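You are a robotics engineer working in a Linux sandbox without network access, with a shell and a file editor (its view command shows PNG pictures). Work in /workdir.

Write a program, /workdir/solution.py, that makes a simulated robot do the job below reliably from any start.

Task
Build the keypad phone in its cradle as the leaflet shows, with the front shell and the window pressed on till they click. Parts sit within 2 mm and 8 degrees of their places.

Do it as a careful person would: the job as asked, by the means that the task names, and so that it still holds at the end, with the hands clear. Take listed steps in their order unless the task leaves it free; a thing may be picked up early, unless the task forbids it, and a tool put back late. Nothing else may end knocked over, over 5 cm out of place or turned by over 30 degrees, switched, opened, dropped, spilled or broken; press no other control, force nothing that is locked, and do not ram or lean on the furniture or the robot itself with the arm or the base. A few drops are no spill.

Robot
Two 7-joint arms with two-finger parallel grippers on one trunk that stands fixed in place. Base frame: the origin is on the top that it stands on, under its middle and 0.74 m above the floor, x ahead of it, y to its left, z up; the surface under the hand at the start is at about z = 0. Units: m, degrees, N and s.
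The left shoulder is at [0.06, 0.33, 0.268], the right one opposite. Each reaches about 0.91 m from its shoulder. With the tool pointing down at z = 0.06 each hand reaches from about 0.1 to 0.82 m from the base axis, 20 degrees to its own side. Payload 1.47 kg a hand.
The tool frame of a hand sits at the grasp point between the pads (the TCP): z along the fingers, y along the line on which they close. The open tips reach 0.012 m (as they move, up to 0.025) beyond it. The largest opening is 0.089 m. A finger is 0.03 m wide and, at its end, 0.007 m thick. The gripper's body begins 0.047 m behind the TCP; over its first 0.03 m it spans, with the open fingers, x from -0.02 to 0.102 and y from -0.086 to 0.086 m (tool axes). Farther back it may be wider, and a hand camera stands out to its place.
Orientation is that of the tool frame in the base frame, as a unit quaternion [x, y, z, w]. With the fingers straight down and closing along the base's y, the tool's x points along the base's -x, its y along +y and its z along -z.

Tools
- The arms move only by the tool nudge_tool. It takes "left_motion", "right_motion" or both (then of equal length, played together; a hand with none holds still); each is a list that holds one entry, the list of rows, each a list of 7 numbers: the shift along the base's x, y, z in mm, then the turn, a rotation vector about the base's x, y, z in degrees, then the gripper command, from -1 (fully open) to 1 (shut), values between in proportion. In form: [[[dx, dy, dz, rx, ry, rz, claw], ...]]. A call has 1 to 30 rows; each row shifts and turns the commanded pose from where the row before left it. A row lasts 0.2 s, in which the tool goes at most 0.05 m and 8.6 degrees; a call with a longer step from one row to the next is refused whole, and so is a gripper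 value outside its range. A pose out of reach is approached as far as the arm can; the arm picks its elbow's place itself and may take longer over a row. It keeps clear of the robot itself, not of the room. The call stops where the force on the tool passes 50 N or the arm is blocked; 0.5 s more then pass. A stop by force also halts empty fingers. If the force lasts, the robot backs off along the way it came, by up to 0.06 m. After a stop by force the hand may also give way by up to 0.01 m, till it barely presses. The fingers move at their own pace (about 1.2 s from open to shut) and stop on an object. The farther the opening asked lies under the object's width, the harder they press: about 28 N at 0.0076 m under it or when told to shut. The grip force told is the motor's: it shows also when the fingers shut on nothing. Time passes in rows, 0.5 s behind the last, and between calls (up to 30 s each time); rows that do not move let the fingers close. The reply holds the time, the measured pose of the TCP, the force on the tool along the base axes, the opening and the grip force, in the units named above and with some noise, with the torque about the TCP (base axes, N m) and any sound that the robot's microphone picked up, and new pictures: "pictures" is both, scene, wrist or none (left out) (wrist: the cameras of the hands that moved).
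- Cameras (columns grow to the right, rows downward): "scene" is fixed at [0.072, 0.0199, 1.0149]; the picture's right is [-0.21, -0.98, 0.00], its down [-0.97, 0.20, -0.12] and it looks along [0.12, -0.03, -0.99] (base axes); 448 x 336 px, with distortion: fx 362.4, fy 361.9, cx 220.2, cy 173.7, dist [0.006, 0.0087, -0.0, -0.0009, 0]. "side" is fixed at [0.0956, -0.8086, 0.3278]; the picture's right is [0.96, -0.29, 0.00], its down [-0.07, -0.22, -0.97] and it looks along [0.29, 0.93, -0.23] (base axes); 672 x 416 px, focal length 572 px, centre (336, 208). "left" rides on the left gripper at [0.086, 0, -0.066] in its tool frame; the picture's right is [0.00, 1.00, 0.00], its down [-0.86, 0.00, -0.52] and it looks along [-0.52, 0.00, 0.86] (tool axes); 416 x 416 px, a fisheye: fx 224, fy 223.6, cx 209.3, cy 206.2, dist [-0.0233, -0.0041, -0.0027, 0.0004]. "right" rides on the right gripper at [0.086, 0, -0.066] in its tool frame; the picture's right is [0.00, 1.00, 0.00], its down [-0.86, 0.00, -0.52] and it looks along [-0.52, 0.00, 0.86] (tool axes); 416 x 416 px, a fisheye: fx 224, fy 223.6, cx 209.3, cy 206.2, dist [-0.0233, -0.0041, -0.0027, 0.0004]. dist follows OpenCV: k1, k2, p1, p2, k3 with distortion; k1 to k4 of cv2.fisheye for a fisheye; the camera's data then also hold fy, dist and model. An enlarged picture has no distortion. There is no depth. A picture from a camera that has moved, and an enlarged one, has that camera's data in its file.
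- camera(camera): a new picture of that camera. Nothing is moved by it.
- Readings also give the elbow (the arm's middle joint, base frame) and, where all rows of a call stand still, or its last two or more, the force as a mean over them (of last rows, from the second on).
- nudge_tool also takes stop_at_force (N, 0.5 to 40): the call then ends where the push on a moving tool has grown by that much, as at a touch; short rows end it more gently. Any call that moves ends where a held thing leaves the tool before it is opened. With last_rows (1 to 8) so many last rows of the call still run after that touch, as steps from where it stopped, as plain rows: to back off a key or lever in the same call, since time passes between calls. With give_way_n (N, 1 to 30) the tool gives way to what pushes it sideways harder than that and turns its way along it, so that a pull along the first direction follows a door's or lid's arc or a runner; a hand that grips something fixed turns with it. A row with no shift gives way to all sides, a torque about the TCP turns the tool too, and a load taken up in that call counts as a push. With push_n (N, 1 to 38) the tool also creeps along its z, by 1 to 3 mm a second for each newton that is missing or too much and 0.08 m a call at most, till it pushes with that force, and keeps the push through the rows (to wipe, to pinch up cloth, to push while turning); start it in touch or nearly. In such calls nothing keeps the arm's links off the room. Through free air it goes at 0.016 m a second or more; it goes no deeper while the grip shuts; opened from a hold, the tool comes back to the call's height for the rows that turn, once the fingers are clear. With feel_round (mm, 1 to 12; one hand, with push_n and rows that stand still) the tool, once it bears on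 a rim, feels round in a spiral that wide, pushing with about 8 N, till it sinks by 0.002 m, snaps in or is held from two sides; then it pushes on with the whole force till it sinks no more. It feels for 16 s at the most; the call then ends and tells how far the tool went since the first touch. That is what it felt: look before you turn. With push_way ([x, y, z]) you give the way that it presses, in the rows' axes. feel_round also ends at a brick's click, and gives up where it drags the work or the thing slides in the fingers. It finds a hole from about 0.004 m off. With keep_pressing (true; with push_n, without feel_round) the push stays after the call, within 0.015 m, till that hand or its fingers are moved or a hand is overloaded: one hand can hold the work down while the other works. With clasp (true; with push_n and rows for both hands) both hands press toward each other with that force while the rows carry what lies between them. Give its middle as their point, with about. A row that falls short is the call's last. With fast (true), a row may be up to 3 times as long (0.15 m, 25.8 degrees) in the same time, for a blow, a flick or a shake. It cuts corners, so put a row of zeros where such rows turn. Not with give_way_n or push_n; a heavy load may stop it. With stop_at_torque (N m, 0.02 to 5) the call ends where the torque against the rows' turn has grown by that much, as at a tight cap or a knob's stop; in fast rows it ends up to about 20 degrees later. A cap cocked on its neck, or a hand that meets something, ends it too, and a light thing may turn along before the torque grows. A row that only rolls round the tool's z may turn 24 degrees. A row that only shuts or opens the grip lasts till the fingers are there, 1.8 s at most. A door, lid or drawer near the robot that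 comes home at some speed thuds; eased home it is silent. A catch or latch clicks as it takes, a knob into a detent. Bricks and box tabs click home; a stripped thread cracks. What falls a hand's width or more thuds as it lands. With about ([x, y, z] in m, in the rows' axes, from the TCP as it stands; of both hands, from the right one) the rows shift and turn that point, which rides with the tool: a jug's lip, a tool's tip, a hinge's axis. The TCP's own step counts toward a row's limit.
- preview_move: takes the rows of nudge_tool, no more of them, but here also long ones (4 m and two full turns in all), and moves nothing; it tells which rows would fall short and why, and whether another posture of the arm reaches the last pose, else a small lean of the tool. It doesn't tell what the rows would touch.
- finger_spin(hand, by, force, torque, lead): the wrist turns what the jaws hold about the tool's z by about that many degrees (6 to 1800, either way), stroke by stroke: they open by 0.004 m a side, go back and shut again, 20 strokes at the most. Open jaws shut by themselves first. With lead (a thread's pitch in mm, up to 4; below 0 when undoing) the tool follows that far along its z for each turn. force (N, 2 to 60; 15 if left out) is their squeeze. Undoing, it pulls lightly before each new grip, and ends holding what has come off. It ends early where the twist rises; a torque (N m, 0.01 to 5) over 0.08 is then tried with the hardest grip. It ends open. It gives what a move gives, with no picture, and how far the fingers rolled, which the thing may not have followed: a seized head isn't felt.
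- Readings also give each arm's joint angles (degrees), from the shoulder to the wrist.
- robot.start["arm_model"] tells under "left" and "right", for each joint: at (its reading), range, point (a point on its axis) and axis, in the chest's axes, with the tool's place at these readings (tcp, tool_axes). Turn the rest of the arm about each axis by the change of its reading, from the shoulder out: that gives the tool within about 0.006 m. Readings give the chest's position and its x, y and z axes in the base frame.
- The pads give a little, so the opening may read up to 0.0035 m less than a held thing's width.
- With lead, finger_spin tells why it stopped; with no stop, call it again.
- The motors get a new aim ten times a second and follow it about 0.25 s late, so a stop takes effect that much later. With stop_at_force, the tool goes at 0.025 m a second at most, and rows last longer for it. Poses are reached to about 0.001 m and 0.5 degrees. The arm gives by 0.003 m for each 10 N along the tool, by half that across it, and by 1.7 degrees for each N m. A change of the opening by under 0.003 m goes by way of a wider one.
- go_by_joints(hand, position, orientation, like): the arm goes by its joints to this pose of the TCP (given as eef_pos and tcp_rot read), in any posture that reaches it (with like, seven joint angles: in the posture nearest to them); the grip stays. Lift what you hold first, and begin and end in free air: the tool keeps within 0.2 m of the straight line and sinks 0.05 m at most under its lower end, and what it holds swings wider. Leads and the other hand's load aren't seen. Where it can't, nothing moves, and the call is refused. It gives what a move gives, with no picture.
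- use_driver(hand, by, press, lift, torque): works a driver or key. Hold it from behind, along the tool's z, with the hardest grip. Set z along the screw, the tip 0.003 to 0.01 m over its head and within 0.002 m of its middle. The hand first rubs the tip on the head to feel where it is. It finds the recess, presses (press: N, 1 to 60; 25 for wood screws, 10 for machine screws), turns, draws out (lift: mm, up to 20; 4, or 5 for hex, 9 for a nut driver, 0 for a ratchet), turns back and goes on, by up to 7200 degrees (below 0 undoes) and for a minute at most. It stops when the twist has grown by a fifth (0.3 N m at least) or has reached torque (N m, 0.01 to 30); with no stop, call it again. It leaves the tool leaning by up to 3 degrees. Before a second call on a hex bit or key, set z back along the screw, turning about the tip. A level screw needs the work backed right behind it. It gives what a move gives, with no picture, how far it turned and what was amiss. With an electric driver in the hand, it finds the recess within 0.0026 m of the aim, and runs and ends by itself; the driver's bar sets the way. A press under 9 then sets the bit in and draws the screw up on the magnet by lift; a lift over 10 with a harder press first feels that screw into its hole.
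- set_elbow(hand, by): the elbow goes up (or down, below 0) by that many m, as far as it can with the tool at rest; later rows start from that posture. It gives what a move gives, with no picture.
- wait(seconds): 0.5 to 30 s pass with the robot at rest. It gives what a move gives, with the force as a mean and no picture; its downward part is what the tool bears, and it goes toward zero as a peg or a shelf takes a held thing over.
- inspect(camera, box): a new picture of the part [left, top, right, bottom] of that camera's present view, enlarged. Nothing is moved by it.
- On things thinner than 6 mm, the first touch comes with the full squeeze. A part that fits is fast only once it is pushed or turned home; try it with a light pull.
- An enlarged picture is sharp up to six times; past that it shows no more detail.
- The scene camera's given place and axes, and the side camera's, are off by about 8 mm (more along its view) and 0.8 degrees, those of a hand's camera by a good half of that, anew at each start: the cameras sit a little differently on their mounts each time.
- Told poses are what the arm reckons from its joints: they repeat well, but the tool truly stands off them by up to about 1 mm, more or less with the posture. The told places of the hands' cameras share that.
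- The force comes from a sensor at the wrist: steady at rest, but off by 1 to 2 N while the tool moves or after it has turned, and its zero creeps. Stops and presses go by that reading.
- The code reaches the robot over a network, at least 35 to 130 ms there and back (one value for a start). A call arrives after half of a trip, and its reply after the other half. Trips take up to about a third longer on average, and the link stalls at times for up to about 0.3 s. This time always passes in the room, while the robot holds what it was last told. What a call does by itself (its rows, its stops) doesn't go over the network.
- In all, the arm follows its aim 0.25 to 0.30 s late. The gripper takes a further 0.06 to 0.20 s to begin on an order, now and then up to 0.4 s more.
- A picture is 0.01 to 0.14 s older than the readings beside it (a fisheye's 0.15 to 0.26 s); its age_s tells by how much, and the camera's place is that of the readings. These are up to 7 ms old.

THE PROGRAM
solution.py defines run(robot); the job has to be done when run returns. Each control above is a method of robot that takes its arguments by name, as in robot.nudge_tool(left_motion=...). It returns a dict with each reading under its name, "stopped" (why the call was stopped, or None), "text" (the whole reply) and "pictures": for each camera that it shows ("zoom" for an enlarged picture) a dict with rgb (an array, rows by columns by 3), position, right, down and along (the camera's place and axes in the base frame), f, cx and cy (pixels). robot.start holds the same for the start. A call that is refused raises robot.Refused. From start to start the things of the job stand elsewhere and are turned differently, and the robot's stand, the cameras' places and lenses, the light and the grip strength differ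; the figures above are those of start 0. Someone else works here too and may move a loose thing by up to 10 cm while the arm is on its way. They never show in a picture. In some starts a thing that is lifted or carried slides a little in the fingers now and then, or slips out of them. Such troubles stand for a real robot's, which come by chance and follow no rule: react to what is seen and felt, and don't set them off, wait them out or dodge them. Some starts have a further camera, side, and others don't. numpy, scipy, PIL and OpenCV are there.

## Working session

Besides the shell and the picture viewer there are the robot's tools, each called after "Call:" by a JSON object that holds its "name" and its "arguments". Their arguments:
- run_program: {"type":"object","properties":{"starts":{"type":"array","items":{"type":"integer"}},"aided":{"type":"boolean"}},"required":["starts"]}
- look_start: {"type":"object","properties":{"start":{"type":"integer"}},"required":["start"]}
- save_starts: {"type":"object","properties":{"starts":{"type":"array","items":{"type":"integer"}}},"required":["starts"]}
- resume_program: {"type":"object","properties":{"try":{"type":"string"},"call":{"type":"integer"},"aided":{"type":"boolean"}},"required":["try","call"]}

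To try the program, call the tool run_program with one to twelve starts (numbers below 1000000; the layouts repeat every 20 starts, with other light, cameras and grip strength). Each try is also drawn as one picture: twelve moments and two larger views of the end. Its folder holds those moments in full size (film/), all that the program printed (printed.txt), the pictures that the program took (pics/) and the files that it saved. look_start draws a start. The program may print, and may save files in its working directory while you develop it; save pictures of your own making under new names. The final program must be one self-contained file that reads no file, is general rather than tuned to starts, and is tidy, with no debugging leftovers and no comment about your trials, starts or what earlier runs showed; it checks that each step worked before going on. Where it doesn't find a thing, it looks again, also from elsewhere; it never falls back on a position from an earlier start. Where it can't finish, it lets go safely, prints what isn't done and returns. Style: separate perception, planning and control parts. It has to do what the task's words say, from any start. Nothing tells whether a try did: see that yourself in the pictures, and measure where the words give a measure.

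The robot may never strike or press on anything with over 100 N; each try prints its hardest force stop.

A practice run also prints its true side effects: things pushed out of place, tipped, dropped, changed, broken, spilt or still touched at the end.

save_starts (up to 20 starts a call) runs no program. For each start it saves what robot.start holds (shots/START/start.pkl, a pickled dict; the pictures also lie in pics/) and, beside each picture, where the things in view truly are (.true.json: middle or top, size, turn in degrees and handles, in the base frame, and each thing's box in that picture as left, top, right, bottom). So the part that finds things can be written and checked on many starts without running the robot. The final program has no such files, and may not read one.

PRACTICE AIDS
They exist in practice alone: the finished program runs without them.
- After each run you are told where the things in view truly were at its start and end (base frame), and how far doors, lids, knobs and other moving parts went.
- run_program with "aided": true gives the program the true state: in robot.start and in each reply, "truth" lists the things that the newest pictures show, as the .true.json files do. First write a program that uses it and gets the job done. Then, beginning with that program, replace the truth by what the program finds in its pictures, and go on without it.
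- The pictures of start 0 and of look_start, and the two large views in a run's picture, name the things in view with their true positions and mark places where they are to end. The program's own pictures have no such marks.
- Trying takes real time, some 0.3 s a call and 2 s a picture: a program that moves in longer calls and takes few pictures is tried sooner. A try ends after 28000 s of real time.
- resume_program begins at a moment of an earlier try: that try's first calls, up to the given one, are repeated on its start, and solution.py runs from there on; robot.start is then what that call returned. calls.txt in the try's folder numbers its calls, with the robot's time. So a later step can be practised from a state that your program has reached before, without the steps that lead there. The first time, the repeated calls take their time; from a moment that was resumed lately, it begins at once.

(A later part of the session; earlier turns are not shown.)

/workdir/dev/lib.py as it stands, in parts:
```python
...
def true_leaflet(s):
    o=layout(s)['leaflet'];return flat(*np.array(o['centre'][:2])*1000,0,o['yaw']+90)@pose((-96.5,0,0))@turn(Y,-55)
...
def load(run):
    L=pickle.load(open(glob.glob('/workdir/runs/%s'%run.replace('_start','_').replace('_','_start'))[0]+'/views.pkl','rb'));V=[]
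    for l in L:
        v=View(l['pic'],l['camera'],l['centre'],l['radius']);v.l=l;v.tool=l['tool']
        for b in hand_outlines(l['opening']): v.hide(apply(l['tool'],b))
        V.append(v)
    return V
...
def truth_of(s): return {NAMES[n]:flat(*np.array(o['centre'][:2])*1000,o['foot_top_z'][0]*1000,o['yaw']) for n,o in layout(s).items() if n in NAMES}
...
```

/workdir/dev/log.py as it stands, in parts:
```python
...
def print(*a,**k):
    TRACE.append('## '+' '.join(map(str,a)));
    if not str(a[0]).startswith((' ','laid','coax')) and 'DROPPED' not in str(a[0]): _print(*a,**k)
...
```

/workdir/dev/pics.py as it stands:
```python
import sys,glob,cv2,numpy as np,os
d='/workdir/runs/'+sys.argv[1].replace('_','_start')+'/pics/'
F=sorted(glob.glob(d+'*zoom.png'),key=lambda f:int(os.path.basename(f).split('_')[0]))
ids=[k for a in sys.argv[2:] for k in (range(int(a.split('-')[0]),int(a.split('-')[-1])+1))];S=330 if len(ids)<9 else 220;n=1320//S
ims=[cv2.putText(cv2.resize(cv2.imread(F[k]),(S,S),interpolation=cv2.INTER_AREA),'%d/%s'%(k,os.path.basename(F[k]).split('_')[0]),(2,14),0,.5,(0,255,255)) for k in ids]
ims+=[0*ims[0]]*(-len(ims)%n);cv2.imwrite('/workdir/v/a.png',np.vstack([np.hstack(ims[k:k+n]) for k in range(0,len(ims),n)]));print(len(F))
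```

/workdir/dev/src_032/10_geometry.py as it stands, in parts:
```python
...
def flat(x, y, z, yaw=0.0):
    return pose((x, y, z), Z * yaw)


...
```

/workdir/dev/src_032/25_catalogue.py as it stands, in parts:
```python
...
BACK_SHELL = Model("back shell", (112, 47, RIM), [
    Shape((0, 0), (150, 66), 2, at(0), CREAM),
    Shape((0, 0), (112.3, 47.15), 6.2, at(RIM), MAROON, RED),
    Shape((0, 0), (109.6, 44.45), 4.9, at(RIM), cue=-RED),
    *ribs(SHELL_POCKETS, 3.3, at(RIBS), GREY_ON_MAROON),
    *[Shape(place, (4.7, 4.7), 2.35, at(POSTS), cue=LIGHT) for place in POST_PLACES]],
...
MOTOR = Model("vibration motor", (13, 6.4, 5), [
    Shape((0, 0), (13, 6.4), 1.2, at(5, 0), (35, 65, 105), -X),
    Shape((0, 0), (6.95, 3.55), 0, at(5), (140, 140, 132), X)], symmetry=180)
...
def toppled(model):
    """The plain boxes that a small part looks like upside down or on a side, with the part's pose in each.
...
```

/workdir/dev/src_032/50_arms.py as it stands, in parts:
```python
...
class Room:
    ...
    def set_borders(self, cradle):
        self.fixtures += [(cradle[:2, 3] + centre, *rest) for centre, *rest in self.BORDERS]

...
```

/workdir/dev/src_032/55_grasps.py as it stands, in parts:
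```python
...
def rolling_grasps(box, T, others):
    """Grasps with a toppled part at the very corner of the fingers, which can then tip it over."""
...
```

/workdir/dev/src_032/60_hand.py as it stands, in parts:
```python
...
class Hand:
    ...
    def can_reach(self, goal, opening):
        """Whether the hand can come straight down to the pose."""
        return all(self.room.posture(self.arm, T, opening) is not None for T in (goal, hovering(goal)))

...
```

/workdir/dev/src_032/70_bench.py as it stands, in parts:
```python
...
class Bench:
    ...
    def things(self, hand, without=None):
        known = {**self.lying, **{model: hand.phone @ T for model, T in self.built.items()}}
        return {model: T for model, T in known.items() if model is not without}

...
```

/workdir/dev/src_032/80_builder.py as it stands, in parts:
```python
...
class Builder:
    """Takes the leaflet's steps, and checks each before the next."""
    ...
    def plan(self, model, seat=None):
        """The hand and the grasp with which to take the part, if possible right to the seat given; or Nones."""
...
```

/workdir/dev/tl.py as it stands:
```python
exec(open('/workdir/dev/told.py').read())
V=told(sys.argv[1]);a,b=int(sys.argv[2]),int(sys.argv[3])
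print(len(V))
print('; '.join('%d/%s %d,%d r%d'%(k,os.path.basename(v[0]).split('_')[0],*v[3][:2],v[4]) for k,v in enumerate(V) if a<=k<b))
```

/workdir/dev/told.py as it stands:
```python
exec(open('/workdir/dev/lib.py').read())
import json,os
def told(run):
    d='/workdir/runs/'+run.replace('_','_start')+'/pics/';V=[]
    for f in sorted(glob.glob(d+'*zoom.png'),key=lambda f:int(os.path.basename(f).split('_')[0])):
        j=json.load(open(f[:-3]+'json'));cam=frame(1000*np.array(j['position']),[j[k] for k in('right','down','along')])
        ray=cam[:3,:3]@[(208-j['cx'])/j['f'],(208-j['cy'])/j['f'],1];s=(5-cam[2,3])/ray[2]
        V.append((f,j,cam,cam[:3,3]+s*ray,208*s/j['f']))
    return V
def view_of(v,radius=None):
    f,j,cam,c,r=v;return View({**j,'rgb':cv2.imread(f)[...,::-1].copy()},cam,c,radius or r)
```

View /workdir/runs/032_start155/film.png

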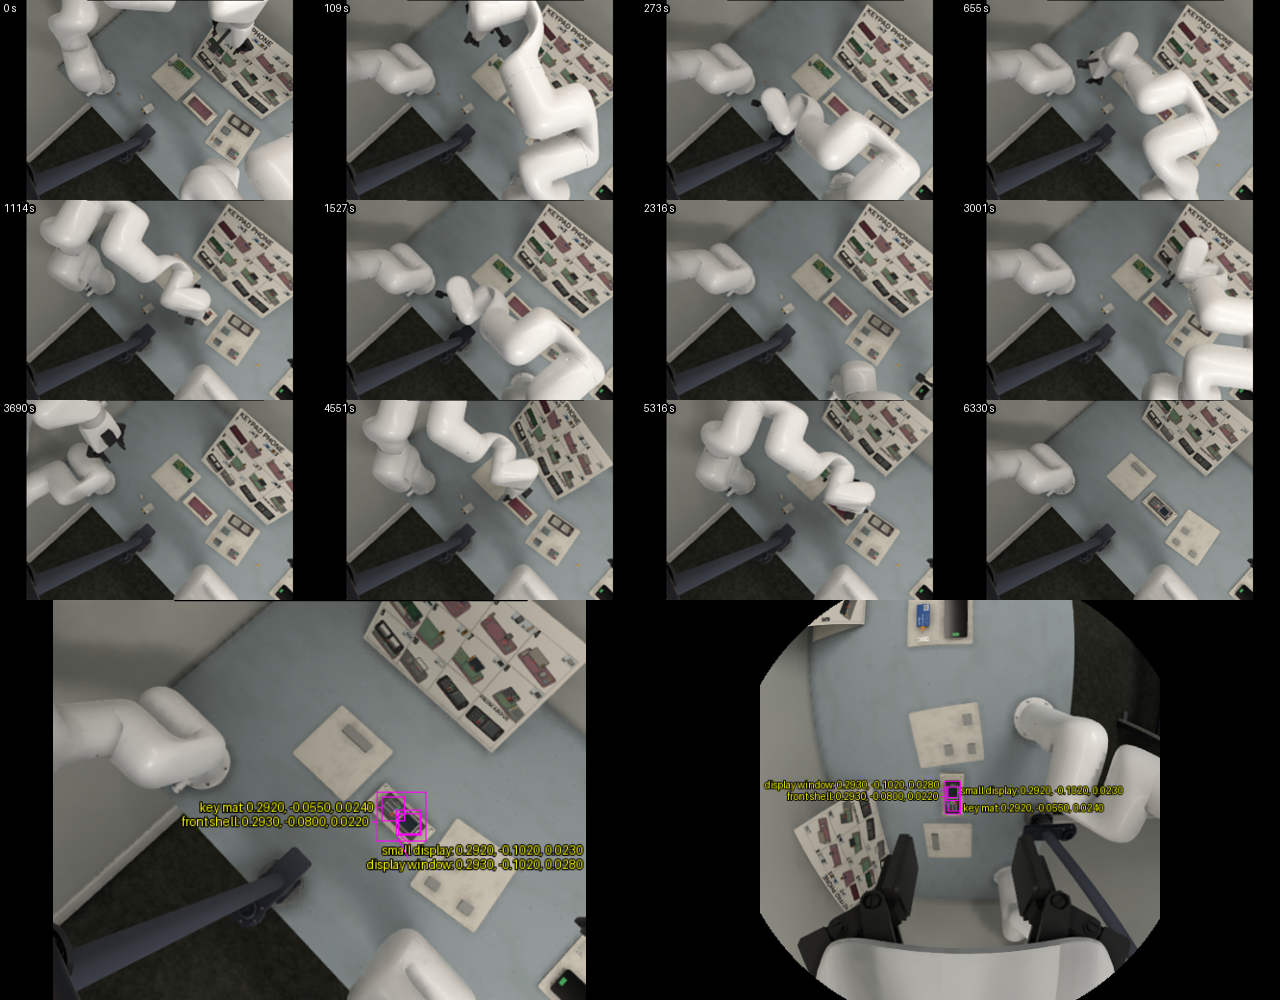

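```bash
cd /workdir && awk '{print $4,$5,$6,$7}' runs/032_start155/calls.txt | sort | uniq -c; python3 - <<'E'
exec(open('/workdir/dev/told.py').read())
V=told('032_155')
C=[l.split() for l in open('runs/032_start155/calls.txt')]
ins=[i for i,c in enumerate(C) if c[3]=='inspect'];print(len(ins),len(V))
code={'go_by_joints':'G','nudge_tool':'n','wait':'w','inspect':'i','preview_move':'p'}
for k in range(1,min(len(V),len(ins),1500)):
    s=''.join(code[c[3]] for c in C[ins[k-1]+1:ins[k]])
    v=V[k];cam=v[2][:3,3]
    if (s not in('','Gw','GGw','w','Gnw','GGnw') or v[3][0]<90 and v[4]<50):
        print(k,ins[k]+1,C[ins[k]][1],s,'tgt %d,%d r%d'%(*v[3][:2],v[4]),'cam',cam.round(),'prev',V[k-1][2][:3,3].round())
E
```

```text
   1220 go_by_joints   
   1669 inspect   
    422 nudge_tool   
      2 preview_move   
   1062 wait   
1669 1669
3 17 30.3 nGw tgt 280,-79 r82 cam [301. -79. 134.] prev [498.  19. 488.]
9 42 68.2 nGnnnGnGw tgt 280,-80 r82 cam [301. -80. 136.] prev [299.  -2. 135.]
15 66 101.0 nGnnnGnw tgt 294,-402 r244 cam [ 302. -416.  410.] prev [ 297. -156.  135.]
47 114 161.2 nGnnnnGw tgt 407,172 r23 cam [381.  97. 130.] prev [408.  80. 142.]
48 123 173.5 nnnnnnGw tgt 282,-89 r26 cam [ 286. -199.  129.] prev [381.  97. 130.]
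50 134 184.2 nnnnnnnnw tgt 283,-111 r24 cam [ 286. -199.  129.] prev [ 286. -199.  129.]
51 142 197.8 nGnnnnw tgt 291,-106 r41 cam [ 288. -211.  129.] prev [ 286. -199.  129.]
53 146 204.8 Gw tgt 82,232 r24 cam [106. 230. 141.] prev [ 288. -211.  129.]
54 150 209.6 GGw tgt 82,228 r22 cam [ 25. 191. 142.] prev [106. 230. 141.]
55 154 222.6 nGw tgt 78,232 r25 cam [ 71. 235. 171.] prev [ 25. 191. 142.]
56 160 230.5 nGGnw tgt 81,231 r23 cam [101. 217. 136.] prev [ 71. 235. 171.]
67 177 244.5 GGw tgt 29,158 r24 cam [ 49. 142. 141.] prev [ 76. 231. 411.]
68 180 247.8 Gw tgt 45,161 r24 cam [ 65. 147. 141.] prev [ 49. 142. 141.]
69 183 251.2 Gw tgt 75,167 r24 cam [ 95. 153. 141.] prev [ 65. 147. 141.]
81 208 273.2 GGGGGpGGw tgt 30,179 r24 cam [ 39. 157. 141.] prev [ 66. 221. 411.]
82 211 277.1 Gw tgt 2,178 r24 cam [ 22. 164. 140.] prev [ 39. 157. 141.]
84 217 284.8 Gw tgt 53,185 r24 cam [ 72. 171. 141.] prev [113. 176. 141.]
95 232 295.6 Gw tgt 61,-256 r36 cam [ 182. -120.  205.] prev [ 151. -229.  416.]
135 320 404.9 Gw tgt 82,-279 r22 cam [  95. -218.  133.] prev [ 220. -208.  235.]
136 323 410.3 Gw tgt 88,-285 r24 cam [  66. -220.  144.] prev [  95. -218.  133.]
150 355 450.9 GnGnnnnGw tgt 130,251 r22 cam [216. 202. 104.] prev [ 286. -152.  149.]
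151 363 462.1 nnnnnGw tgt 246,-128 r28 cam [ 397. -124.  104.] prev [216. 202. 104.]
153 373 471.8 nnnnnnnw tgt 282,-126 r24 cam [ 397. -124.  104.] prev [ 397. -124.  104.]
154 381 486.6 nGnnnnw tgt 296,-114 r40 cam [299. -38. 129.] prev [ 397. -124.  104.]
158 397 508.3 nGnnnnGw tgt 344,171 r24 cam [409. 111. 128.] prev [351. 256. 140.]
159 408 524.5 nnnnnGnGnw tgt 290,-97 r34 cam [294. -73. 144.] prev [409. 111. 128.]
193 474 613.0 Gw tgt -10,340 r34 cam [147. 245. 192.] prev [400. -30. 141.]
194 478 623.1 GGw tgt -24,324 r34 cam [ 65. 162. 192.] prev [147. 245. 192.]
195 482 638.9 GGw tgt -32,336 r33 cam [120. 244. 185.] prev [ 65. 162. 192.]
196 485 655.4 Gw tgt -27,352 r37 cam [145. 247. 208.] prev [120. 244. 185.]
218 534 719.4 nGw tgt 336,-123 r26 cam [ 223. -126.  129.] prev [ 276. -110.  149.]
219 545 734.8 nnnnnnnGnw tgt 322,-122 r34 cam [ 347. -126.  142.] prev [ 223. -126.  129.]
257 623 836.5 Gw tgt -3,134 r33 cam [ 22. 131. 141.] prev [249. 110. 140.]
268 638 856.7 Gw tgt -33,-331 r32 cam [ -56. -341.  186.] prev [ 159. -198.  416.]
269 641 889.7 Gw tgt -3,-305 r36 cam [-185. -331.  204.] prev [ -56. -341.  186.]
270 644 894.9 Gw tgt 19,-291 r30 cam [ -26. -364.  171.] prev [-185. -331.  204.]
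271 647 900.8 Gw tgt 13,-304 r31 cam [ -35. -381.  183.] prev [ -26. -364.  171.]
291 692 955.7 GGGw tgt 398,-540 r26 cam [ 442. -460.  141.] prev [ 386. -550.  141.]
428 1037 1424.3 GGGw tgt 0,309 r27 cam [ -4. 254. 175.] prev [221. 157. 411.]
429 1042 1438.0 GGGw tgt -20,325 r35 cam [168. 322. 196.] prev [ -4. 254. 175.]
430 1047 1450.8 GGGw tgt -28,332 r34 cam [ 60. 170. 191.] prev [168. 322. 196.]
431 1052 1463.6 GGGw tgt -31,336 r33 cam [121. 244. 185.] prev [ 60. 170. 191.]
432 1055 1475.7 Gw tgt -26,353 r37 cam [145. 249. 209.] prev [121. 244. 185.]
455 1109 1555.6 GGw tgt -7,-299 r30 cam [  43. -221.  164.] prev [ 237. -219.  140.]
456 1113 1565.5 GGw tgt 17,-287 r36 cam [ 184. -291.  204.] prev [  43. -221.  164.]
457 1116 1572.8 Gw tgt -8,-282 r37 cam [ 205. -286.  207.] prev [ 184. -291.  204.]
462 1132 1597.6 GGw tgt -21,-282 r29 cam [  13. -231.  174.] prev [ 128. -247.  140.]
543 1324 1873.5 nGw tgt 282,1 r26 cam [ 285. -118.  129.] prev [301. -95. 149.]
544 1334 1887.9 nnnnnnGnw tgt 281,-17 r35 cam [285.   9. 149.] prev [ 285. -118.  129.]
581 1412 2014.1 GGw tgt 51,-19 r35 cam [145. -88. 252.] prev [178. 378. 202.]
582 1415 2019.1 Gw tgt 31,-9 r30 cam [ 72.  48. 142.] prev [145. -88. 252.]
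583 1420 2028.1 GGGw tgt 83,-156 r278 cam [ 116. -225.  456.] prev [ 72.  48. 142.]
593 1433 2036.2 GGw tgt 60,-256 r35 cam [ 179. -119.  204.] prev [ 116. -225.  456.]
603 1464 2090.2 nGw tgt 336,-123 r26 cam [ 224. -126.  130.] prev [ 276. -109.  149.]
604 1475 2105.5 nnnnnnnGnw tgt 322,-126 r34 cam [ 348. -130.  142.] prev [ 224. -126.  130.]
642 1553 2200.5 Gw tgt -2,133 r33 cam [ 23. 130. 141.] prev [245. 264. 149.]
653 1568 2218.4 Gw tgt -34,-331 r32 cam [ -57. -342.  186.] prev [ 159. -199.  416.]
654 1571 2222.6 Gw tgt -19,-324 r27 cam [ -21. -404.  161.] prev [ -57. -342.  186.]
655 1574 2228.8 Gw tgt -3,-304 r36 cam [-184. -333.  204.] prev [ -21. -404.  161.]
656 1577 2233.7 Gw tgt 19,-292 r29 cam [ -24. -365.  170.] prev [-184. -333.  204.]
657 1580 2244.6 Gw tgt 6,-308 r31 cam [ -41. -387.  182.] prev [ -24. -365.  170.]
658 1583 2258.7 Gw tgt 58,-257 r35 cam [ 175. -118.  205.] prev [ -41. -387.  182.]
719 1718 2474.0 nGw tgt 341,-33 r27 cam [220. -37. 129.] prev [ 276. -110.  150.]
720 1728 2489.5 nnnnnnGnw tgt 313,-37 r35 cam [340. -42. 150.] prev [220. -37. 129.]
752 1791 2583.3 GGw tgt -40,41 r33 cam [-25.  62. 141.] prev [310. 217. 125.]
753 1794 2587.3 Gw tgt -41,44 r29 cam [-34. 106. 140.] prev [-25.  62. 141.]
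770 1827 2635.8 Gw tgt -33,-334 r31 cam [ -56. -343.  186.] prev [ 159. -200.  416.]
771 1830 2640.0 Gw tgt -18,-321 r28 cam [ -21. -404.  166.] prev [ -56. -343.  186.]
772 1833 2654.9 Gw tgt -10,-303 r47 cam [-156. -391.  256.] prev [ -21. -404.  166.]
773 1836 2665.1 Gw tgt -4,-305 r35 cam [-183. -331.  205.] prev [-156. -391.  256.]
774 1839 2669.9 Gw tgt 19,-291 r29 cam [ -26. -364.  171.] prev [-183. -331.  205.]
775 1843 2677.0 Gnw tgt 4,-309 r30 cam [ -35. -328.  154.] prev [ -26. -364.  171.]
776 1856 2695.8 GGGGGGGGGGGw tgt 59,-257 r36 cam [ 178. -119.  204.] prev [ -35. -328.  154.]
777 1859 2701.0 Gw tgt 40,-267 r45 cam [ 132. -218.  279.] prev [ 178. -119.  204.]
862 2068 3002.1 nGnnnnGnw tgt 322,-30 r36 cam [349. -34. 152.] prev [ 329. -124.  149.]
876 2094 3039.6 GGGw tgt 208,-187 r37 cam [ 224. -221.  140.] prev [539. 156. 141.]
896 2138 3117.2 GGw tgt -41,39 r33 cam [-26.  60. 141.] prev [310. 216. 126.]
897 2141 3121.4 Gw tgt -41,42 r29 cam [-35. 105. 140.] prev [-26.  60. 141.]
911 2165 3160.8 Gw tgt -33,-333 r32 cam [ -56. -343.  186.] prev [ 159. -200.  416.]
912 2168 3167.5 Gw tgt -20,-323 r28 cam [ -24. -404.  162.] prev [ -56. -343.  186.]
913 2171 3177.2 Gw tgt -10,-302 r47 cam [-157. -390.  256.] prev [ -24. -404.  162.]
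914 2174 3183.1 Gw tgt -1,-305 r35 cam [-184. -328.  204.] prev [-157. -390.  256.]
915 2177 3188.1 Gw tgt 18,-291 r30 cam [ -28. -363.  171.] prev [-184. -328.  204.]
916 2180 3194.5 Gw tgt 18,-306 r30 cam [ -28. -380.  175.] prev [ -28. -363.  171.]
935 2221 3245.5 GGGw tgt 398,-541 r26 cam [ 443. -461.  140.] prev [ 386. -551.  140.]
1074 2568 3722.1 Gw tgt 46,-17 r34 cam [151. -80. 245.] prev [311. 218. 132.]
1077 2577 3736.0 Gw tgt 50,8 r30 cam [144.   6. 164.] prev [206. 182. 139.]
1091 2602 3776.8 GGw tgt -35,-333 r35 cam [ 138. -237.  190.] prev [ 103. -125.  410.]
1092 2606 3790.0 GGw tgt -51,-326 r31 cam [  -1. -246.  168.] prev [ 138. -237.  190.]
1093 2609 3799.6 Gw tgt -47,-328 r38 cam [  44. -177.  218.] prev [  -1. -246.  168.]
1094 2612 3804.1 Gw tgt -5,-300 r30 cam [  43. -222.  164.] prev [  44. -177.  218.]
1095 2616 3812.3 GGw tgt 15,-287 r33 cam [ 207. -291.  185.] prev [  43. -222.  164.]
1096 2619 3819.8 Gw tgt -14,-293 r37 cam [ 200. -296.  207.] prev [ 207. -291.  185.]
1101 2636 3852.4 GGGw tgt -46,-347 r34 cam [  55. -180.  190.] prev [ 156. -404.  144.]
1102 2640 3869.9 GGw tgt -27,-343 r33 cam [ 138. -252.  184.] prev [  55. -180.  190.]
1103 2645 3881.9 GGGw tgt -15,-318 r29 cam [ -11. -256.  175.] prev [ 138. -252.  184.]
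1104 2649 3891.4 GGw tgt -3,-331 r38 cam [ 152. -248.  217.] prev [ -11. -256.  175.]
1105 2652 3899.1 Gw tgt -30,-332 r37 cam [ 158. -230.  207.] prev [ 152. -248.  217.]
1172 2803 4098.5 nGw tgt 288,-9 r27 cam [ 292. -131.  131.] prev [ 302. -152.  150.]
1173 2813 4111.7 nnnnnnGnw tgt 287,-30 r35 cam [292.  -4. 149.] prev [ 292. -131.  131.]
1207 2882 4212.6 GGw tgt -40,41 r34 cam [-25.  63. 141.] prev [311. 217. 132.]
1208 2885 4216.9 Gw tgt -41,43 r30 cam [-35. 106. 140.] prev [-25.  63. 141.]
1209 2889 4226.1 GGw tgt -50,38 r30 cam [ 48.   8. 189.] prev [-35. 106. 140.]
1210 2892 4228.8 Gw tgt 52,-20 r36 cam [145. -89. 252.] prev [ 48.   8. 189.]
1224 2916 4260.5 Gw tgt -32,-332 r32 cam [ -56. -342.  186.] prev [ 159. -201.  416.]
1225 2919 4264.8 Gw tgt -20,-323 r27 cam [ -24. -404.  162.] prev [ -56. -342.  186.]
1226 2922 4273.7 Gw tgt -11,-303 r47 cam [-157. -390.  256.] prev [ -24. -404.  162.]
1227 2932 4286.6 GGGGGGGGw tgt 60,-257 r35 cam [ 180. -120.  204.] prev [-157. -390.  256.]
1228 2945 4309.0 GGGGGGGGGGGw tgt 42,-276 r29 cam [ -33. -315.  170.] prev [ 180. -120.  204.]
1229 2952 4335.4 GpGGGw tgt -24,-288 r29 cam [  10. -237.  175.] prev [ -33. -315.  170.]
1284 3067 4488.4 GGGw tgt 515,226 r37 cam [484. 212. 139.] prev [477. 258. 131.]
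1381 3326 4871.2 Gw tgt 45,-16 r33 cam [148. -80. 244.] prev [479. 223. 140.]
1384 3335 4887.0 Gw tgt 50,-1 r40 cam [189.  -5. 235.] prev [206. 181. 140.]
1385 3338 4891.9 Gw tgt 50,12 r31 cam [143.   8. 164.] prev [189.  -5. 235.]
1396 3355 4907.7 GGGw tgt 212,-350 r37 cam [ 245. -337.  140.] prev [  60. -200.  410.]
1403 3376 4940.9 Gw tgt 65,26 r32 cam [111.  76. 139.] prev [ 119. -206.  135.]
1404 3379 4952.1 Gw tgt 48,-416 r35 cam [ 240. -388.  203.] prev [111.  76. 139.]
1465 3514 5129.3 GGGGw tgt 456,-11 r37 cam [436. -40. 140.] prev [391. -10. 140.]
1470 3532 5156.1 GGGw tgt 438,0 r37 cam [408. -14. 140.] prev [629. 252. 150.]
```

```bash
cd /workdir && cat src/50_arms*; sed -n 1,120p src/55_grasps*
```

```text
# --------------------------------------------------------------------------------------
# Planning: postures and ways of the arms
# --------------------------------------------------------------------------------------

WRIST_TO_TOOL = 247
CAMERA_ON_TOOL = (86, 0, -66)
FULL_OPENING = 88.9
FINGER_WIDTH = 30
SWIVEL = 30                     # of the upper arm, which takes the elbow forward on a reach across the trunk
LOWEST_TRAVEL = 58              # of the tool; the fingertips then clear all that lies about


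def tip_reach(opening):
    """How far the fingertips reach beyond the tool's origin; they open along an arc."""
    return np.interp(opening, (0, 5.9, 17.8, 36, 52.8, 70.7, 88.9), (24.35, 24.75, 24.95, 24.4, 22.2, 18.2, 12.3))


def hovering(goal):
    """The pose straight above the goal at which the hand can travel."""
    return moved(goal, Z * max(LOWEST_TRAVEL + 5 - goal[2, 3], 16))


def hand_spheres(opening):
    """Spheres (x, y, z, radius) that hold the fingers, the gripper, its camera and the wrist."""
    fingers = [(0, side * (opening / 2 + out), z, radius) for side in (-1, 1)
               for out, z, radius in ((0, 10, 16), (10, -25, 22), (12, -65, 32))]
    return np.array(fingers + [(86, 0, -72, 24), (55, 0, -95, 20), (-8, 0, -105, 50),
                               (0, 0, -160, 45), (0, 0, -205, 48), (0, 0, -250, 55)], float)


def hand_outlines(opening):
    """The corners of boxes that hold what the hand's camera sees of the hand itself."""
    tip, gap = tip_reach(opening), opening / 2
    boxes = [((-20, 22), (-60, 60), (-80, -45))]
    for side in (-1, 1):
        boxes += [((-15.5, 15.5), (side * (gap - 0.7), side * (gap + 8)), (tip - 65, tip + 0.5)),
                  ((-9, 9), (side * gap, side * (gap + 14)), (tip - 65, tip - 8)),
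                  ((-15.5, 15.5), (side * gap, side * (gap + 40)), (-70, tip - 42))]
    return [np.array(list(itertools.product(*box))) for box in boxes]


class Arm:
    """The kinematics of an arm."""

    def __init__(self, model, chest):
        self.readings = np.array(model["at"], float)
        self.low, self.high = np.array(model["range"], float).T + [[4], [-4]]
        self.low[5], self.high[5] = 10, 135          # the wrist neither straight nor folded up
        self.points = apply(chest, 1000 * np.array(model["point"]))
        self.axes = unit(np.array(model["axis"], float)) @ chest[:3, :3].T
        self.tool = chest @ frame(1000 * np.array(model["tcp"]), model["tool_axes"])
        self.shoulder = self.points[0]

    def placed(self, joints):
        """The joints' axes, a point on each, and the tool's pose."""
        T, axes, points = np.eye(4), [], []
        for axis, point, angle in zip(self.axes, self.points, joints - self.readings):
            step = turn(axis, angle)
            step[:3, 3] = point - step[:3, :3] @ point
            T = T @ step
            axes.append(T[:3, :3] @ axis)
            points.append(apply(T, point))
        return np.array(axes), np.array(points), T @ self.tool

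    def joints_for(self, goal, swivel=0):
        """The joint angles that put the tool at the pose, or None. With no swivel the elbow points straight up."""
        x, y, _ = apply(goal, -WRIST_TO_TOOL * Z) - self.shoulder
        sense, azimuth = np.sign(self.axes[0, 2]), np.degrees(np.arctan2(y, x))
        roll = sense * (azimuth - yaw_of(goal @ FINGERS_DOWN)) - 180
        joints, free = np.array([sense * azimuth - swivel, 0, swivel, 125, 0, 55, roll]), [0, 1, 3, 4, 5, 6]
        for _ in range(25):
            axes, points, tool = self.placed(joints)
            error = difference(goal, tool) * (1, 1, 1, 5, 5, 5)
            if np.linalg.norm(error) < 0.2:
                joints[6] = wrap(joints[6])
                return joints if np.all((joints > self.low) & (joints < self.high)) else None
            jacobian = np.c_[np.radians(np.cross(axes, tool[:3, 3] - points)), 5 * axes][free]
            step = np.linalg.solve(jacobian @ jacobian.T + 0.05 * np.eye(6), jacobian @ error)
            joints[free] += step * min(1, 25 / np.abs(step).max())
        return None

    def spheres(self, joints, opening):
        """Spheres that hold the upper arm and forearm, spheres that hold the hand, and the tool's pose."""
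        axes, points, tool = self.placed(joints)
        elbow, wrist = points[3], points[4]
        crook = wrist + axes[4] * ((elbow - wrist) @ axes[4])
        links = np.vstack([np.linspace(points[1], points[2], 5), elbow, np.linspace(crook, wrist, 6)])
        hand = hand_spheres(opening)
        hand[:, :3] = apply(tool, hand[:, :3])
        return np.c_[links, (100, 95, 85, 85, 85, 95, 70, 70, 70, 70, 66, 62)], hand, tool


def prism_distance(points, centre, size, radius, bottom, top):
    sideways = Shape(centre, size, radius, []).distance(points)
    upward = np.maximum(bottom - points[:, 2], points[:, 2] - top)
    return np.hypot(np.maximum(sideways, 0), np.maximum(upward, 0))


def sphere_gap(some, others):
    return np.min(np.linalg.norm(some[:, None, :3] - others[:, :3], axis=2) - some[:, None, 3] - others[:, 3])


class Room:
    """What an arm has to keep clear of: the robot's own stand, the other arm, the leaflet and the bench's borders.

    Fixtures are upright prisms: centre, size, radius of the corners, bottom and top.
    """

    CAMERA_STAND = [((0, 0), (100, 100), 50, 0, 80), ((-25, 0), (210, 56), 5, 82, 114),
                    ((-25, 0), (70, 40), 20, 110, 250), ((-90, 0), (130, 40), 20, 250, 700)]
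    BORDERS = [((930, 0), (1000, 3000), 0, 0, 2000), ((0, 1090), (3000, 1000), 0, 0, 2000),
               ((630, -1020), (1000, 1000), 0, 0, 270)]         # from the cradle: two walls and the next workplace
    SHOULDER = [(3, 84, -10, 53), (-30, 57, 52, 74), (-93, 0, 115, 103)]     # spheres, with y toward the trunk

    def __init__(self, arms):
        self.arms, self.leaflet = arms, None
        self.shunned = []           # (arm, pose) of moves that failed
        self.fixtures = self.CAMERA_STAND + [(arm.shoulder[:2], (134, 134), 67, 0, arm.shoulder[2]) for arm in arms]
        self.parked = {}
        for arm in arms:
            shoulder = np.multiply(self.SHOULDER, (1, -np.sign(arm.shoulder[1]), 1, 1)) + np.r_[arm.shoulder, 0]
            self.parked[arm] = np.vstack([shoulder, *arm.spheres(arm.joints_for(self.parking(arm)), 40)[:2]])

    def set_borders(self, cradle):
        self.fixtures += [(cradle[:2, 3] + centre, *rest) for centre, *rest in self.BORDERS]

    @staticmethod
    def parking(arm):
        """A pose high before the arm's own shoulder, out of the other arm's way."""
        x, y, z = arm.shoulder
        return flat(x + 200, y, z + 250, -90 * np.sign(y)) @ FINGERS_DOWN

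    def leaflet_distance(self, points):
        """How far the points are from the leaflet and its stand, or from where it may be until it is found."""
        if self.leaflet is None:
            return np.maximum(380 - points[:, 0], points[:, 2] - 270)
        local = apply(inverse(self.leaflet), points)
        beyond = np.c_[local[:, 2], np.abs(local[:, 1]) - LEAFLET_SIZE[1] / 2, local[:, 0] - LEAFLET_SIZE[0]]
        return np.linalg.norm(np.maximum(beyond, 0), axis=1) - 4

    def distance(self, points):
        """How far the points are from all that stands still."""
        return np.min([self.leaflet_distance(points), *(prism_distance(points, *f) for f in self.fixtures)], axis=0)

    def clearance(self, arm, joints, opening, lowest=-np.inf):
        """How far the arm is from touching anything in this posture, if it keeps its elbow in and its tool up."""
        links, hand, tool = arm.spheres(joints, opening)
        outward = links[:, 1] * np.sign(arm.shoulder[1])
        if tool[2, 3] < lowest or outward.max() > max(outward[0] + 95, outward[-1]):
            return -np.inf
        moving = np.r_[links[4:], hand]
        other = next(spheres for owner, spheres in self.parked.items() if owner is not arm)
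        return min(np.min(self.distance(moving[:, :3]) - moving[:, 3]), sphere_gap(moving, other),
                   sphere_gap(hand, links[:3]), np.min(hand[6:, 2] - hand[6:, 3]) - 20)

    def posture(self, arm, goal, opening):
        """Joint angles at which the arm reaches the pose and touches nothing, or None."""
        if any(who is arm and np.all(np.abs(difference(T, goal)) < (12, 12, 12, 6, 6, 12)) for who, T in self.shunned):
            return None
        x, y, _ = apply(goal, -WRIST_TO_TOOL * Z)
        is_round_the_trunk = x < 120 and y * np.sign(arm.shoulder[1]) < -60
        for swivel in (SWIVEL, 0) if is_round_the_trunk else (0,):
            joints = arm.joints_for(goal, swivel)
            if joints is not None and self.clearance(arm, joints, opening) > 4:
                return joints
        return None

    def route(self, arm, joints, goal, opening, trail):
        """The lowest clear way to the goal, as (pose, joint angles) of each stop, or None.

        It may lead back along the trail of stops by which the arm came.
        """
        start, last = arm.placed(joints)[2], self.posture(arm, goal, opening)
        if last is None:
            return None
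        stops = [(start, joints), (goal, last), *trail]
        low, high = sorted((start[2, 3], goal[2, 3]))
        tight_start = np.clip(self.clearance(arm, joints, opening) - 2, -15, 0)

        def passable(a, b):
            first, second = stops[a][1], stops[b][1]
            way = np.linspace(first, second, 3 + int(np.max(np.abs(second - first) / (2, 2, 2, 2, 4, 4, 10))))
            return all(self.clearance(arm, between, opening, min(LOWEST_TRAVEL, low - 2)) > (a == 0) * tight_start
                       for between in way[1:-1])

        def effort(a, b):
            return np.linalg.norm(stops[a][1] - stops[b][1]) + 20 + 2 * max(stops[b][0][2, 3] - high, 0)

        if passable(0, 1):
            return [stops[1]]
        detours = self.detours(arm, start, arm.placed((joints + last) / 2)[2], goal)
        stops += [(T, between) for T in detours if (between := self.posture(arm, T, opening)) is not None]
        frontier, reached = [(0, 0, [0])], set()
        while frontier:
            _, spent, way = heapq.heappop(frontier)
            if way[-1] in reached or len(way) > 1 and not passable(*way[-2:]):
                continue
            if way[-1] == 1:
                return [stops[k] for k in way[1:]]
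            reached.add(way[-1])
            for k in set(range(len(stops))) - reached:
                further = spent + effort(way[-1], k)
                heapq.heappush(frontier, (further + (k != 1) * effort(k, 1), further, way + [k]))
        return None

    @staticmethod
    def detours(arm, start, halfway, goal):
        """Poses to go by: round the ends, halfway, and in the free middle of the table."""
        level = max((start[2, 3] + goal[2, 3]) / 2, LOWEST_TRAVEL + 15)
        for lift in (0, 30, 120, 260):
            yield moved(halfway, Z * (level + lift - halfway[2, 3]))
            for end in (start, goal):
                for way in (Z, -end[:3, 2], unit((290, 0, end[2, 3] + 20) - end[:3, 3])):
                    yield moved(end, way * (lift + 15))
                for y in (0, 0.6 * arm.shoulder[1]):
                    yield flat(290, y, level + lift, yaw_of(end @ FINGERS_DOWN)) @ FINGERS_DOWN

    def is_in_sight(self, eye, target):
        """Whether nothing of the robot's stand is between the two points."""
        ray, width = np.linspace(target, eye, 12)[1:], np.linspace(12, 2, 11)
        return all(np.all(prism_distance(ray, *fixture) > width) for fixture in self.fixtures)

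    def viewpoint(self, arm, now, target, opening, earlier=(), distance=65, slant=0, along=0 * X):
        """A clear pose, turned much like `now`, from which the hand's camera sees the target.

        It looks from about `slant` degrees off straight above, from another side than the
        `earlier` views did, and if it can `along` a line.
        """
        choices = []
        places = [(115, 0), (85, 0), (45, 0), (0, 0), (95, 65), (95, -65)]
        for yaw, pitch, (ahead, aside), farther in itertools.product(
                range(-180, 180, 30), (0, -15, 20, 40), places, (0, 45, 130)):
            T = (flat(*target, yaw_of(now @ FINGERS_DOWN) + yaw) @ FINGERS_DOWN @ turn(Y, pitch)
                 @ pose((-ahead, aside, -distance - farther)))
            ray = unit(apply(T, CAMERA_ON_TOOL) - target)
            apart = min([40, *(angle_between(ray, view.camera[:3, 3] - target) for view in earlier)])
            off_slant = abs(angle_between(ray, Z) * np.sign(ray[:2] @ T[:2, 0]) - slant)
            if T[2, 3] > LOWEST_TRAVEL and apart > 20:
                effort = abs(yaw) / 6 + abs(pitch) + abs(aside) / 5 + farther / 2
                choices.append((effort + off_slant - 2 * apart - 200 * abs(ray @ along), T))
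        poses = [T for _, T in sorted(choices, key=score_of)]
        unhindered = (T for T in poses if self.is_in_sight(apply(T, CAMERA_ON_TOOL), target))
        return next((T for T in itertools.chain(unhindered, poses) if self.posture(arm, T, opening) is not None), None)
# --------------------------------------------------------------------------------------
# Planning: grasps
# --------------------------------------------------------------------------------------

ROOM_TO_PICK, ROOM_TO_RELEASE = 6, 4        # how much wider than a part the fingers open
BITE = 4.2                                  # how far below a part's top the fingertips should reach
CLEARANCE = 0.6                             # of opening fingers over the phone, which they would drag along
COST_OF_REGRASP = 10                        # of setting a part aside first, to take it anew


class Relief:
    """The height of everything near a place, widened by a margin."""

    HALF, STEP = 80, 0.5

    def __init__(self, centre, things, margin):
        points = grid(centre, self.HALF, self.STEP)
        self.corner, self.heights = points[0, 0], np.zeros(points.shape[:2])
        for model, T in things.items():
            if np.linalg.norm(T[:2, 3] - centre[:2]) < model.radius + 1.5 * self.HALF:
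                for solid in model.solids:
                    top = T @ pose(Z * solid.profile[0][1])
                    local = (points - top[:2, 3]) @ np.linalg.pinv(top[:2, :2]).T
                    heights = np.where(solid.distance(local) < margin, local @ top[2, :2] + top[2, 3], 0)
                    self.heights = np.maximum(self.heights, heights)

    def under(self, points):
        index = np.clip(np.round((points[:, :2] - self.corner) / self.STEP).astype(int), 0, len(self.heights) - 1)
        return self.heights[index[:, 0], index[:, 1]]

    def headroom(self, points):
        """How far the points can sink before one of them touches."""
        return np.min(points[:, 2] - self.under(points))


def finger_sweep(shut, opening):
    """Points on the fingers' ends and edges, in the tool's frame, between two openings."""
    half = FINGER_WIDTH / 2
    outline = [(x, 0) for x in np.linspace(-half, half, 31)]
    outline += itertools.product((-half, half), np.arange(1.5, 25, 1.5))
    outline += [(x, 7) for x in np.linspace(-half, half, 11)]
    return np.array([(x, side * y, tip_reach(shut) - back) for x, back in outline for side in (-1, 1)
                     for y in np.linspace(shut / 2, opening / 2 + (6.5 if back < 7 else 12), 9)])


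@dataclass
class Grasp:
    """A way to take a part: the tool's pose in the part's frame, the openings before and after,
    and how far the fingertips reach below the part's top.

    With a `seat_yaw` it can also set the part into its seat, turned so, from `drop` above it.
    With a `roll` the hand leans over by that much to lay the part down on another face.
    Where it `is_low`, the hand lies close over the table, and the part has to go onto something raised.
    """
    tool: np.ndarray
    opening: float
    width: float
    bite: float
    cost: float
    seat_yaw: float = None
    drop: float = 0.0
    roll: float = 0.0
    is_low: bool = False


def pinches(model, T, step):
    """Frames between the highest points that fingers could pinch of the part, with y the line of
    closing, every `step` degrees. With each: the part's span along that line, its width once the
    fingers have squared it, and how askew it lies to them."""
    for heading in range(0, 360, step if model.radius < 35 else 90):
        width, askew = model.size[1 - round(heading / 90) % 2], abs(wrap(heading, 90))
        if askew == 0:
            yield T @ pose(model.top, Z * heading), width, width, 0
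        if askew + tilt_of(T) > 3:
            level = flat(*apply(T, model.top), yaw_of(T) + heading)
            _, across, heights = apply(inverse(level) @ T, model.corners).T
            low, high = across.min(), across.max()
            height = min(0, heights[across < low + 0.8].max(), heights[across > high - 0.8].max())
            yield level @ pose((0, (low + high) / 2, height)), high - low, min(width, high - low), askew + 1


def grasps(model, T, others, seat, step, margin):
    """The ways to take the part that lies at T among `others`, and to bring it to its seat if one is given."""
    here = Relief(T[:3, 3], others, margin)
    there = Relief(seat[:3, 3], others, 0.8) if seat is not None and tilt_of(T) < 0.1 else None
    deep, shallow, to_part = max(BITE, model.size[2] / 2), min(BITE, model.size[2] + 2.7), inverse(T)
    for middle, span, width, askew in (pinch for pinch in pinches(model, T, step) if pinch[1] < 70):
        opening = span + ROOM_TO_PICK
        closing, releasing = finger_sweep(width, opening), finger_sweep(width, width + ROOM_TO_RELEASE)
        for pitch in (0, 8, -8, 15, -15, 22, -22, 32, 45, 55):
            seat_yaws = range(0, 360, model.symmetry) if there and askew == 0 and abs(pitch) < 20 else ()
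            choices = {seat_yaw: [] for seat_yaw in (None, *seat_yaws)}
            for offset in np.r_[0, np.outer((-1, 1), (2, 4, 6, 8, 9, 10, 11, 12, 13)).ravel()]:
                tool = middle @ FINGERS_DOWN @ turn(Y, pitch) @ pose((offset, 0, -tip_reach(width)))
                depth = min(deep, here.headroom(apply(tool, closing)) - 0.3)
                for seat_yaw in choices if depth > 0.3 else ():
                    bite, drop, cost = depth, 0, COST_OF_REGRASP
                    if seat_yaw is not None:
                        free = there.headroom(apply(seat @ turn(Z, seat_yaw) @ to_part @ tool, releasing)) - CLEARANCE
                        bite = min(depth, max(free, shallow))
                        drop = max(bite - free, 0)
                        cost = drop + 2 * max(drop - 3.6, 0)
                    cost += ((offset / 9) ** 2 + angle_between(tool[:3, 2], -Z) / 10 + askew / 10 + 4 * (askew > 32)
                             + 0.5 * (width > min(model.size[:2])) + deep - bite + 6 * max(3.7 - bite, 0))
                    choices[seat_yaw].append(Grasp(to_part @ moved(tool, -Z * bite), opening, width, bite,
                                                   cost, seat_yaw, drop))
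            yield from (min(found, key=lambda grasp: grasp.cost) for found in choices.values() if found)


def corner_grasps(model, T, others):
    """Grasps for a part too thin for the bevelled fingertips: the hand lies low, and the fingers' corners nip it."""
    here, rib = Relief(T[:3, 3], others, 1.2), -4.5 * (model is MAIN_BOARD)
    for heading, pitch in itertools.product(range(0, 360, 90), (46, 52, 58, 64)):
        width = model.size[1 - heading // 90 % 2]
        tool = flat(rib, 0, 0.3, heading) @ FINGERS_DOWN @ pose(2 * X, pitch * Y)
        tool, opening = tool @ pose((FINGER_WIDTH / 2, 0, -tip_reach(width))), width + ROOM_TO_PICK
        if width < 70 and 0 < here.headroom(apply(T @ tool, finger_sweep(width, opening))):
            yield Grasp(tool, opening, width, model.size[2], COST_OF_REGRASP + 4 + abs(pitch - 60) / 10, is_low=True)
```

```bash
cd /workdir && cat > dev/t13.py <<'E'
exec(open('/workdir/dev/lib.py').read())
class R: start=pickle.load(open('/workdir/shots/17/start.pkl','rb'))
b=Builder(R);B=b.bench;B.cradle=flat(293,320,12,-90);B.room.set_borders(B.cradle);B.room.leaflet=true_leaflet(17)
for h in B.hands: h.phone=B.cradle
B.active=B.hands[0]
base={m:T for m,T in truth_of(17).items() if m not in(MOTOR,BACK_SHELL)}
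boxes=list(toppled(MOTOR));print([x.size for x in boxes])
box=boxes[1]
if __name__=='__main__':
  for yaw in range(16,360,30):
    T=flat(213,498,0,yaw);B.lying={**base,box:T};t=time.time()
    others=B.things(B.active,without=box)
    print(yaw,[[h.can_reach(T@g.tool,g.opening) for h in B.hands] for g in rolling_grasps(box,T,others)],end=' ')
    h,g=b.plan(box);print(g and (h.side,round(g.cost),g.roll),round(time.time()-t,1))
E
timeout 100 python3 dev/t13.py
```

```text
[array([ 6.4, 13. ,  5. ]), array([ 5. , 13. ,  6.4]), array([ 5. ,  6.4, 13. ])]
16 [[True, False]] ('left', 0, np.float64(60.0)) 0.5
46 [[True, False]] ('left', 0, np.float64(60.0)) 0.5
76 [[True, False]] ('left', 0, np.float64(60.0)) 0.5
106 [[True, False]] ('left', 0, np.float64(60.0)) 0.4
136 [[False, False]] ('left', 11, 0.0) 4.4
166 [[False, False]] ('left', 11, 0.0) 5.2
196 [[False, False]] ('left', 11, 0.0) 3.9
226 [[False, False]] ('left', 11, 0.0) 3.9
256 [[False, False]] ('left', 11, 0.0) 4.9
286 [[False, False]] ('left', 11, 0.0) 3.9
316 [[False, False]] ('left', 11, 0.0) 4.2
346 [[True, False]] ('left', 0, np.float64(60.0)) 0.5
```

```bash
cd /workdir && python3 dev/tl.py 032_155 1490 1600; python3 dev/pics.py 032_155 158 160 215-218 540-543 600-603 716-719 858-861 1169-1172
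```

```text
1669
1490/3682 302,-79 r31; 1491/3685 282,-53 r40; 1492/3688 256,-63 r28; 1493/3691 252,-61 r32; 1494/3694 332,-53 r40; 1495/3697 316,-45 r28; 1496/3700 301,-52 r30; 1497/3703 307,-77 r40; 1498/3706 302,-103 r31; 1499/3709 280,-103 r30; 1500/3712 282,-77 r40; 1501/3715 256,-103 r28; 1502/3718 277,-103 r30; 1503/3721 332,-77 r40; 1504/3724 316,-99 r28; 1505/3727 301,-92 r30; 1506/3730 307,-101 r40; 1507/3733 281,-111 r28; 1508/3737 286,-111 r28; 1509/3740 282,-101 r40; 1510/3743 256,-110 r28; 1511/3746 269,-132 r31; 1512/3749 332,-101 r40; 1513/3752 316,-109 r28; 1514/3755 301,-98 r30; 1515/3758 307,-125 r40; 1516/3761 298,-128 r27; 1517/3764 285,-149 r31; 1518/3767 282,-125 r40; 1519/3770 257,-127 r28; 1520/3773 276,-147 r30; 1521/3776 331,-125 r40; 1522/3779 316,-132 r28; 1523/3782 296,-147 r30; 1524/3785 306,-150 r40; 1525/3788 301,-158 r29; 1526/3791 266,-152 r31; 1527/3794 282,-149 r40; 1528/3797 252,-158 r29; 1529/3800 256,-150 r31; 1530/3803 332,-149 r40; 1531/3806 307,-155 r27; 1532/3809 291,-151 r31; 1533/3812 382,103 r92; 1534/3815 371,122 r70; 1535/3819 365,130 r67; 1536/3834 366,199 r249; 1537/3835 210,2 r100; 1538/3836 209,135 r105; 1539/3837 210,269 r127; 1540/3838 363,1 r99; 1541/3839 365,134 r105; 1542/3840 365,265 r130; 1543/3841 519,0 r100; 1544/3842 521,133 r104; 1545/3843 521,267 r125; 1546/3846 614,218 r38; 1547/3850 358,155 r37; 1548/3853 345,152 r27; 1549/3856 345,168 r29; 1550/3859 602,184 r37; 1551/3865 394,207 r37; 1552/3868 384,198 r26; 1553/3871 371,204 r27; 1554/3874 377,81 r92; 1555/3877 375,82 r73; 1556/3881 370,93 r67; 1557/3895 366,199 r249; 1558/3896 210,2 r100; 1559/3897 210,135 r104; 1560/3898 210,268 r126; 1561/3899 364,0 r100; 1562/3900 364,134 r105; 1563/3901 365,265 r131; 1564/3902 519,0 r100; 1565/3903 520,132 r104; 1566/3904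 521,266 r125; 1567/3907 346,74 r37; 1568/3910 345,63 r26; 1569/3913 289,-116 r30; 1570/3916 304,-116 r28; 1571/3920 339,68 r25; 1572/3939 198,31 r38; 1573/3942 195,12 r28; 1574/3945 197,21 r25; 1575/3948 290,-116 r30; 1576/3951 305,-116 r28; 1577/3955 197,13 r25; 1578/3974 204,-64 r35; 1579/3977 211,-73 r25; 1580/3980 283,-115 r29; 1581/3983 299,-115 r28; 1582/3993 208,-77 r24; 1583/4002 297,-140 r29; 1584/4003 296,-96 r43; 1585/4028 297,-112 r24; 1586/4036 296,-96 r43; 1587/4037 296,-113 r24; 1588/4041 144,150 r31; 1589/4044 144,152 r26; 1590/4053 145,143 r24; 1591/4062 333,-27 r27; 1592/4063 297,-43 r40; 1593/4069 306,-28 r25; 1594/4077 295,-50 r40; 1595/4078 296,-43 r25; 1596/4081 127,86 r57; 1597/4084 127,85 r42; 1598/4093 126,80 r37; 1599/4103 296,-97 r51
1669
```

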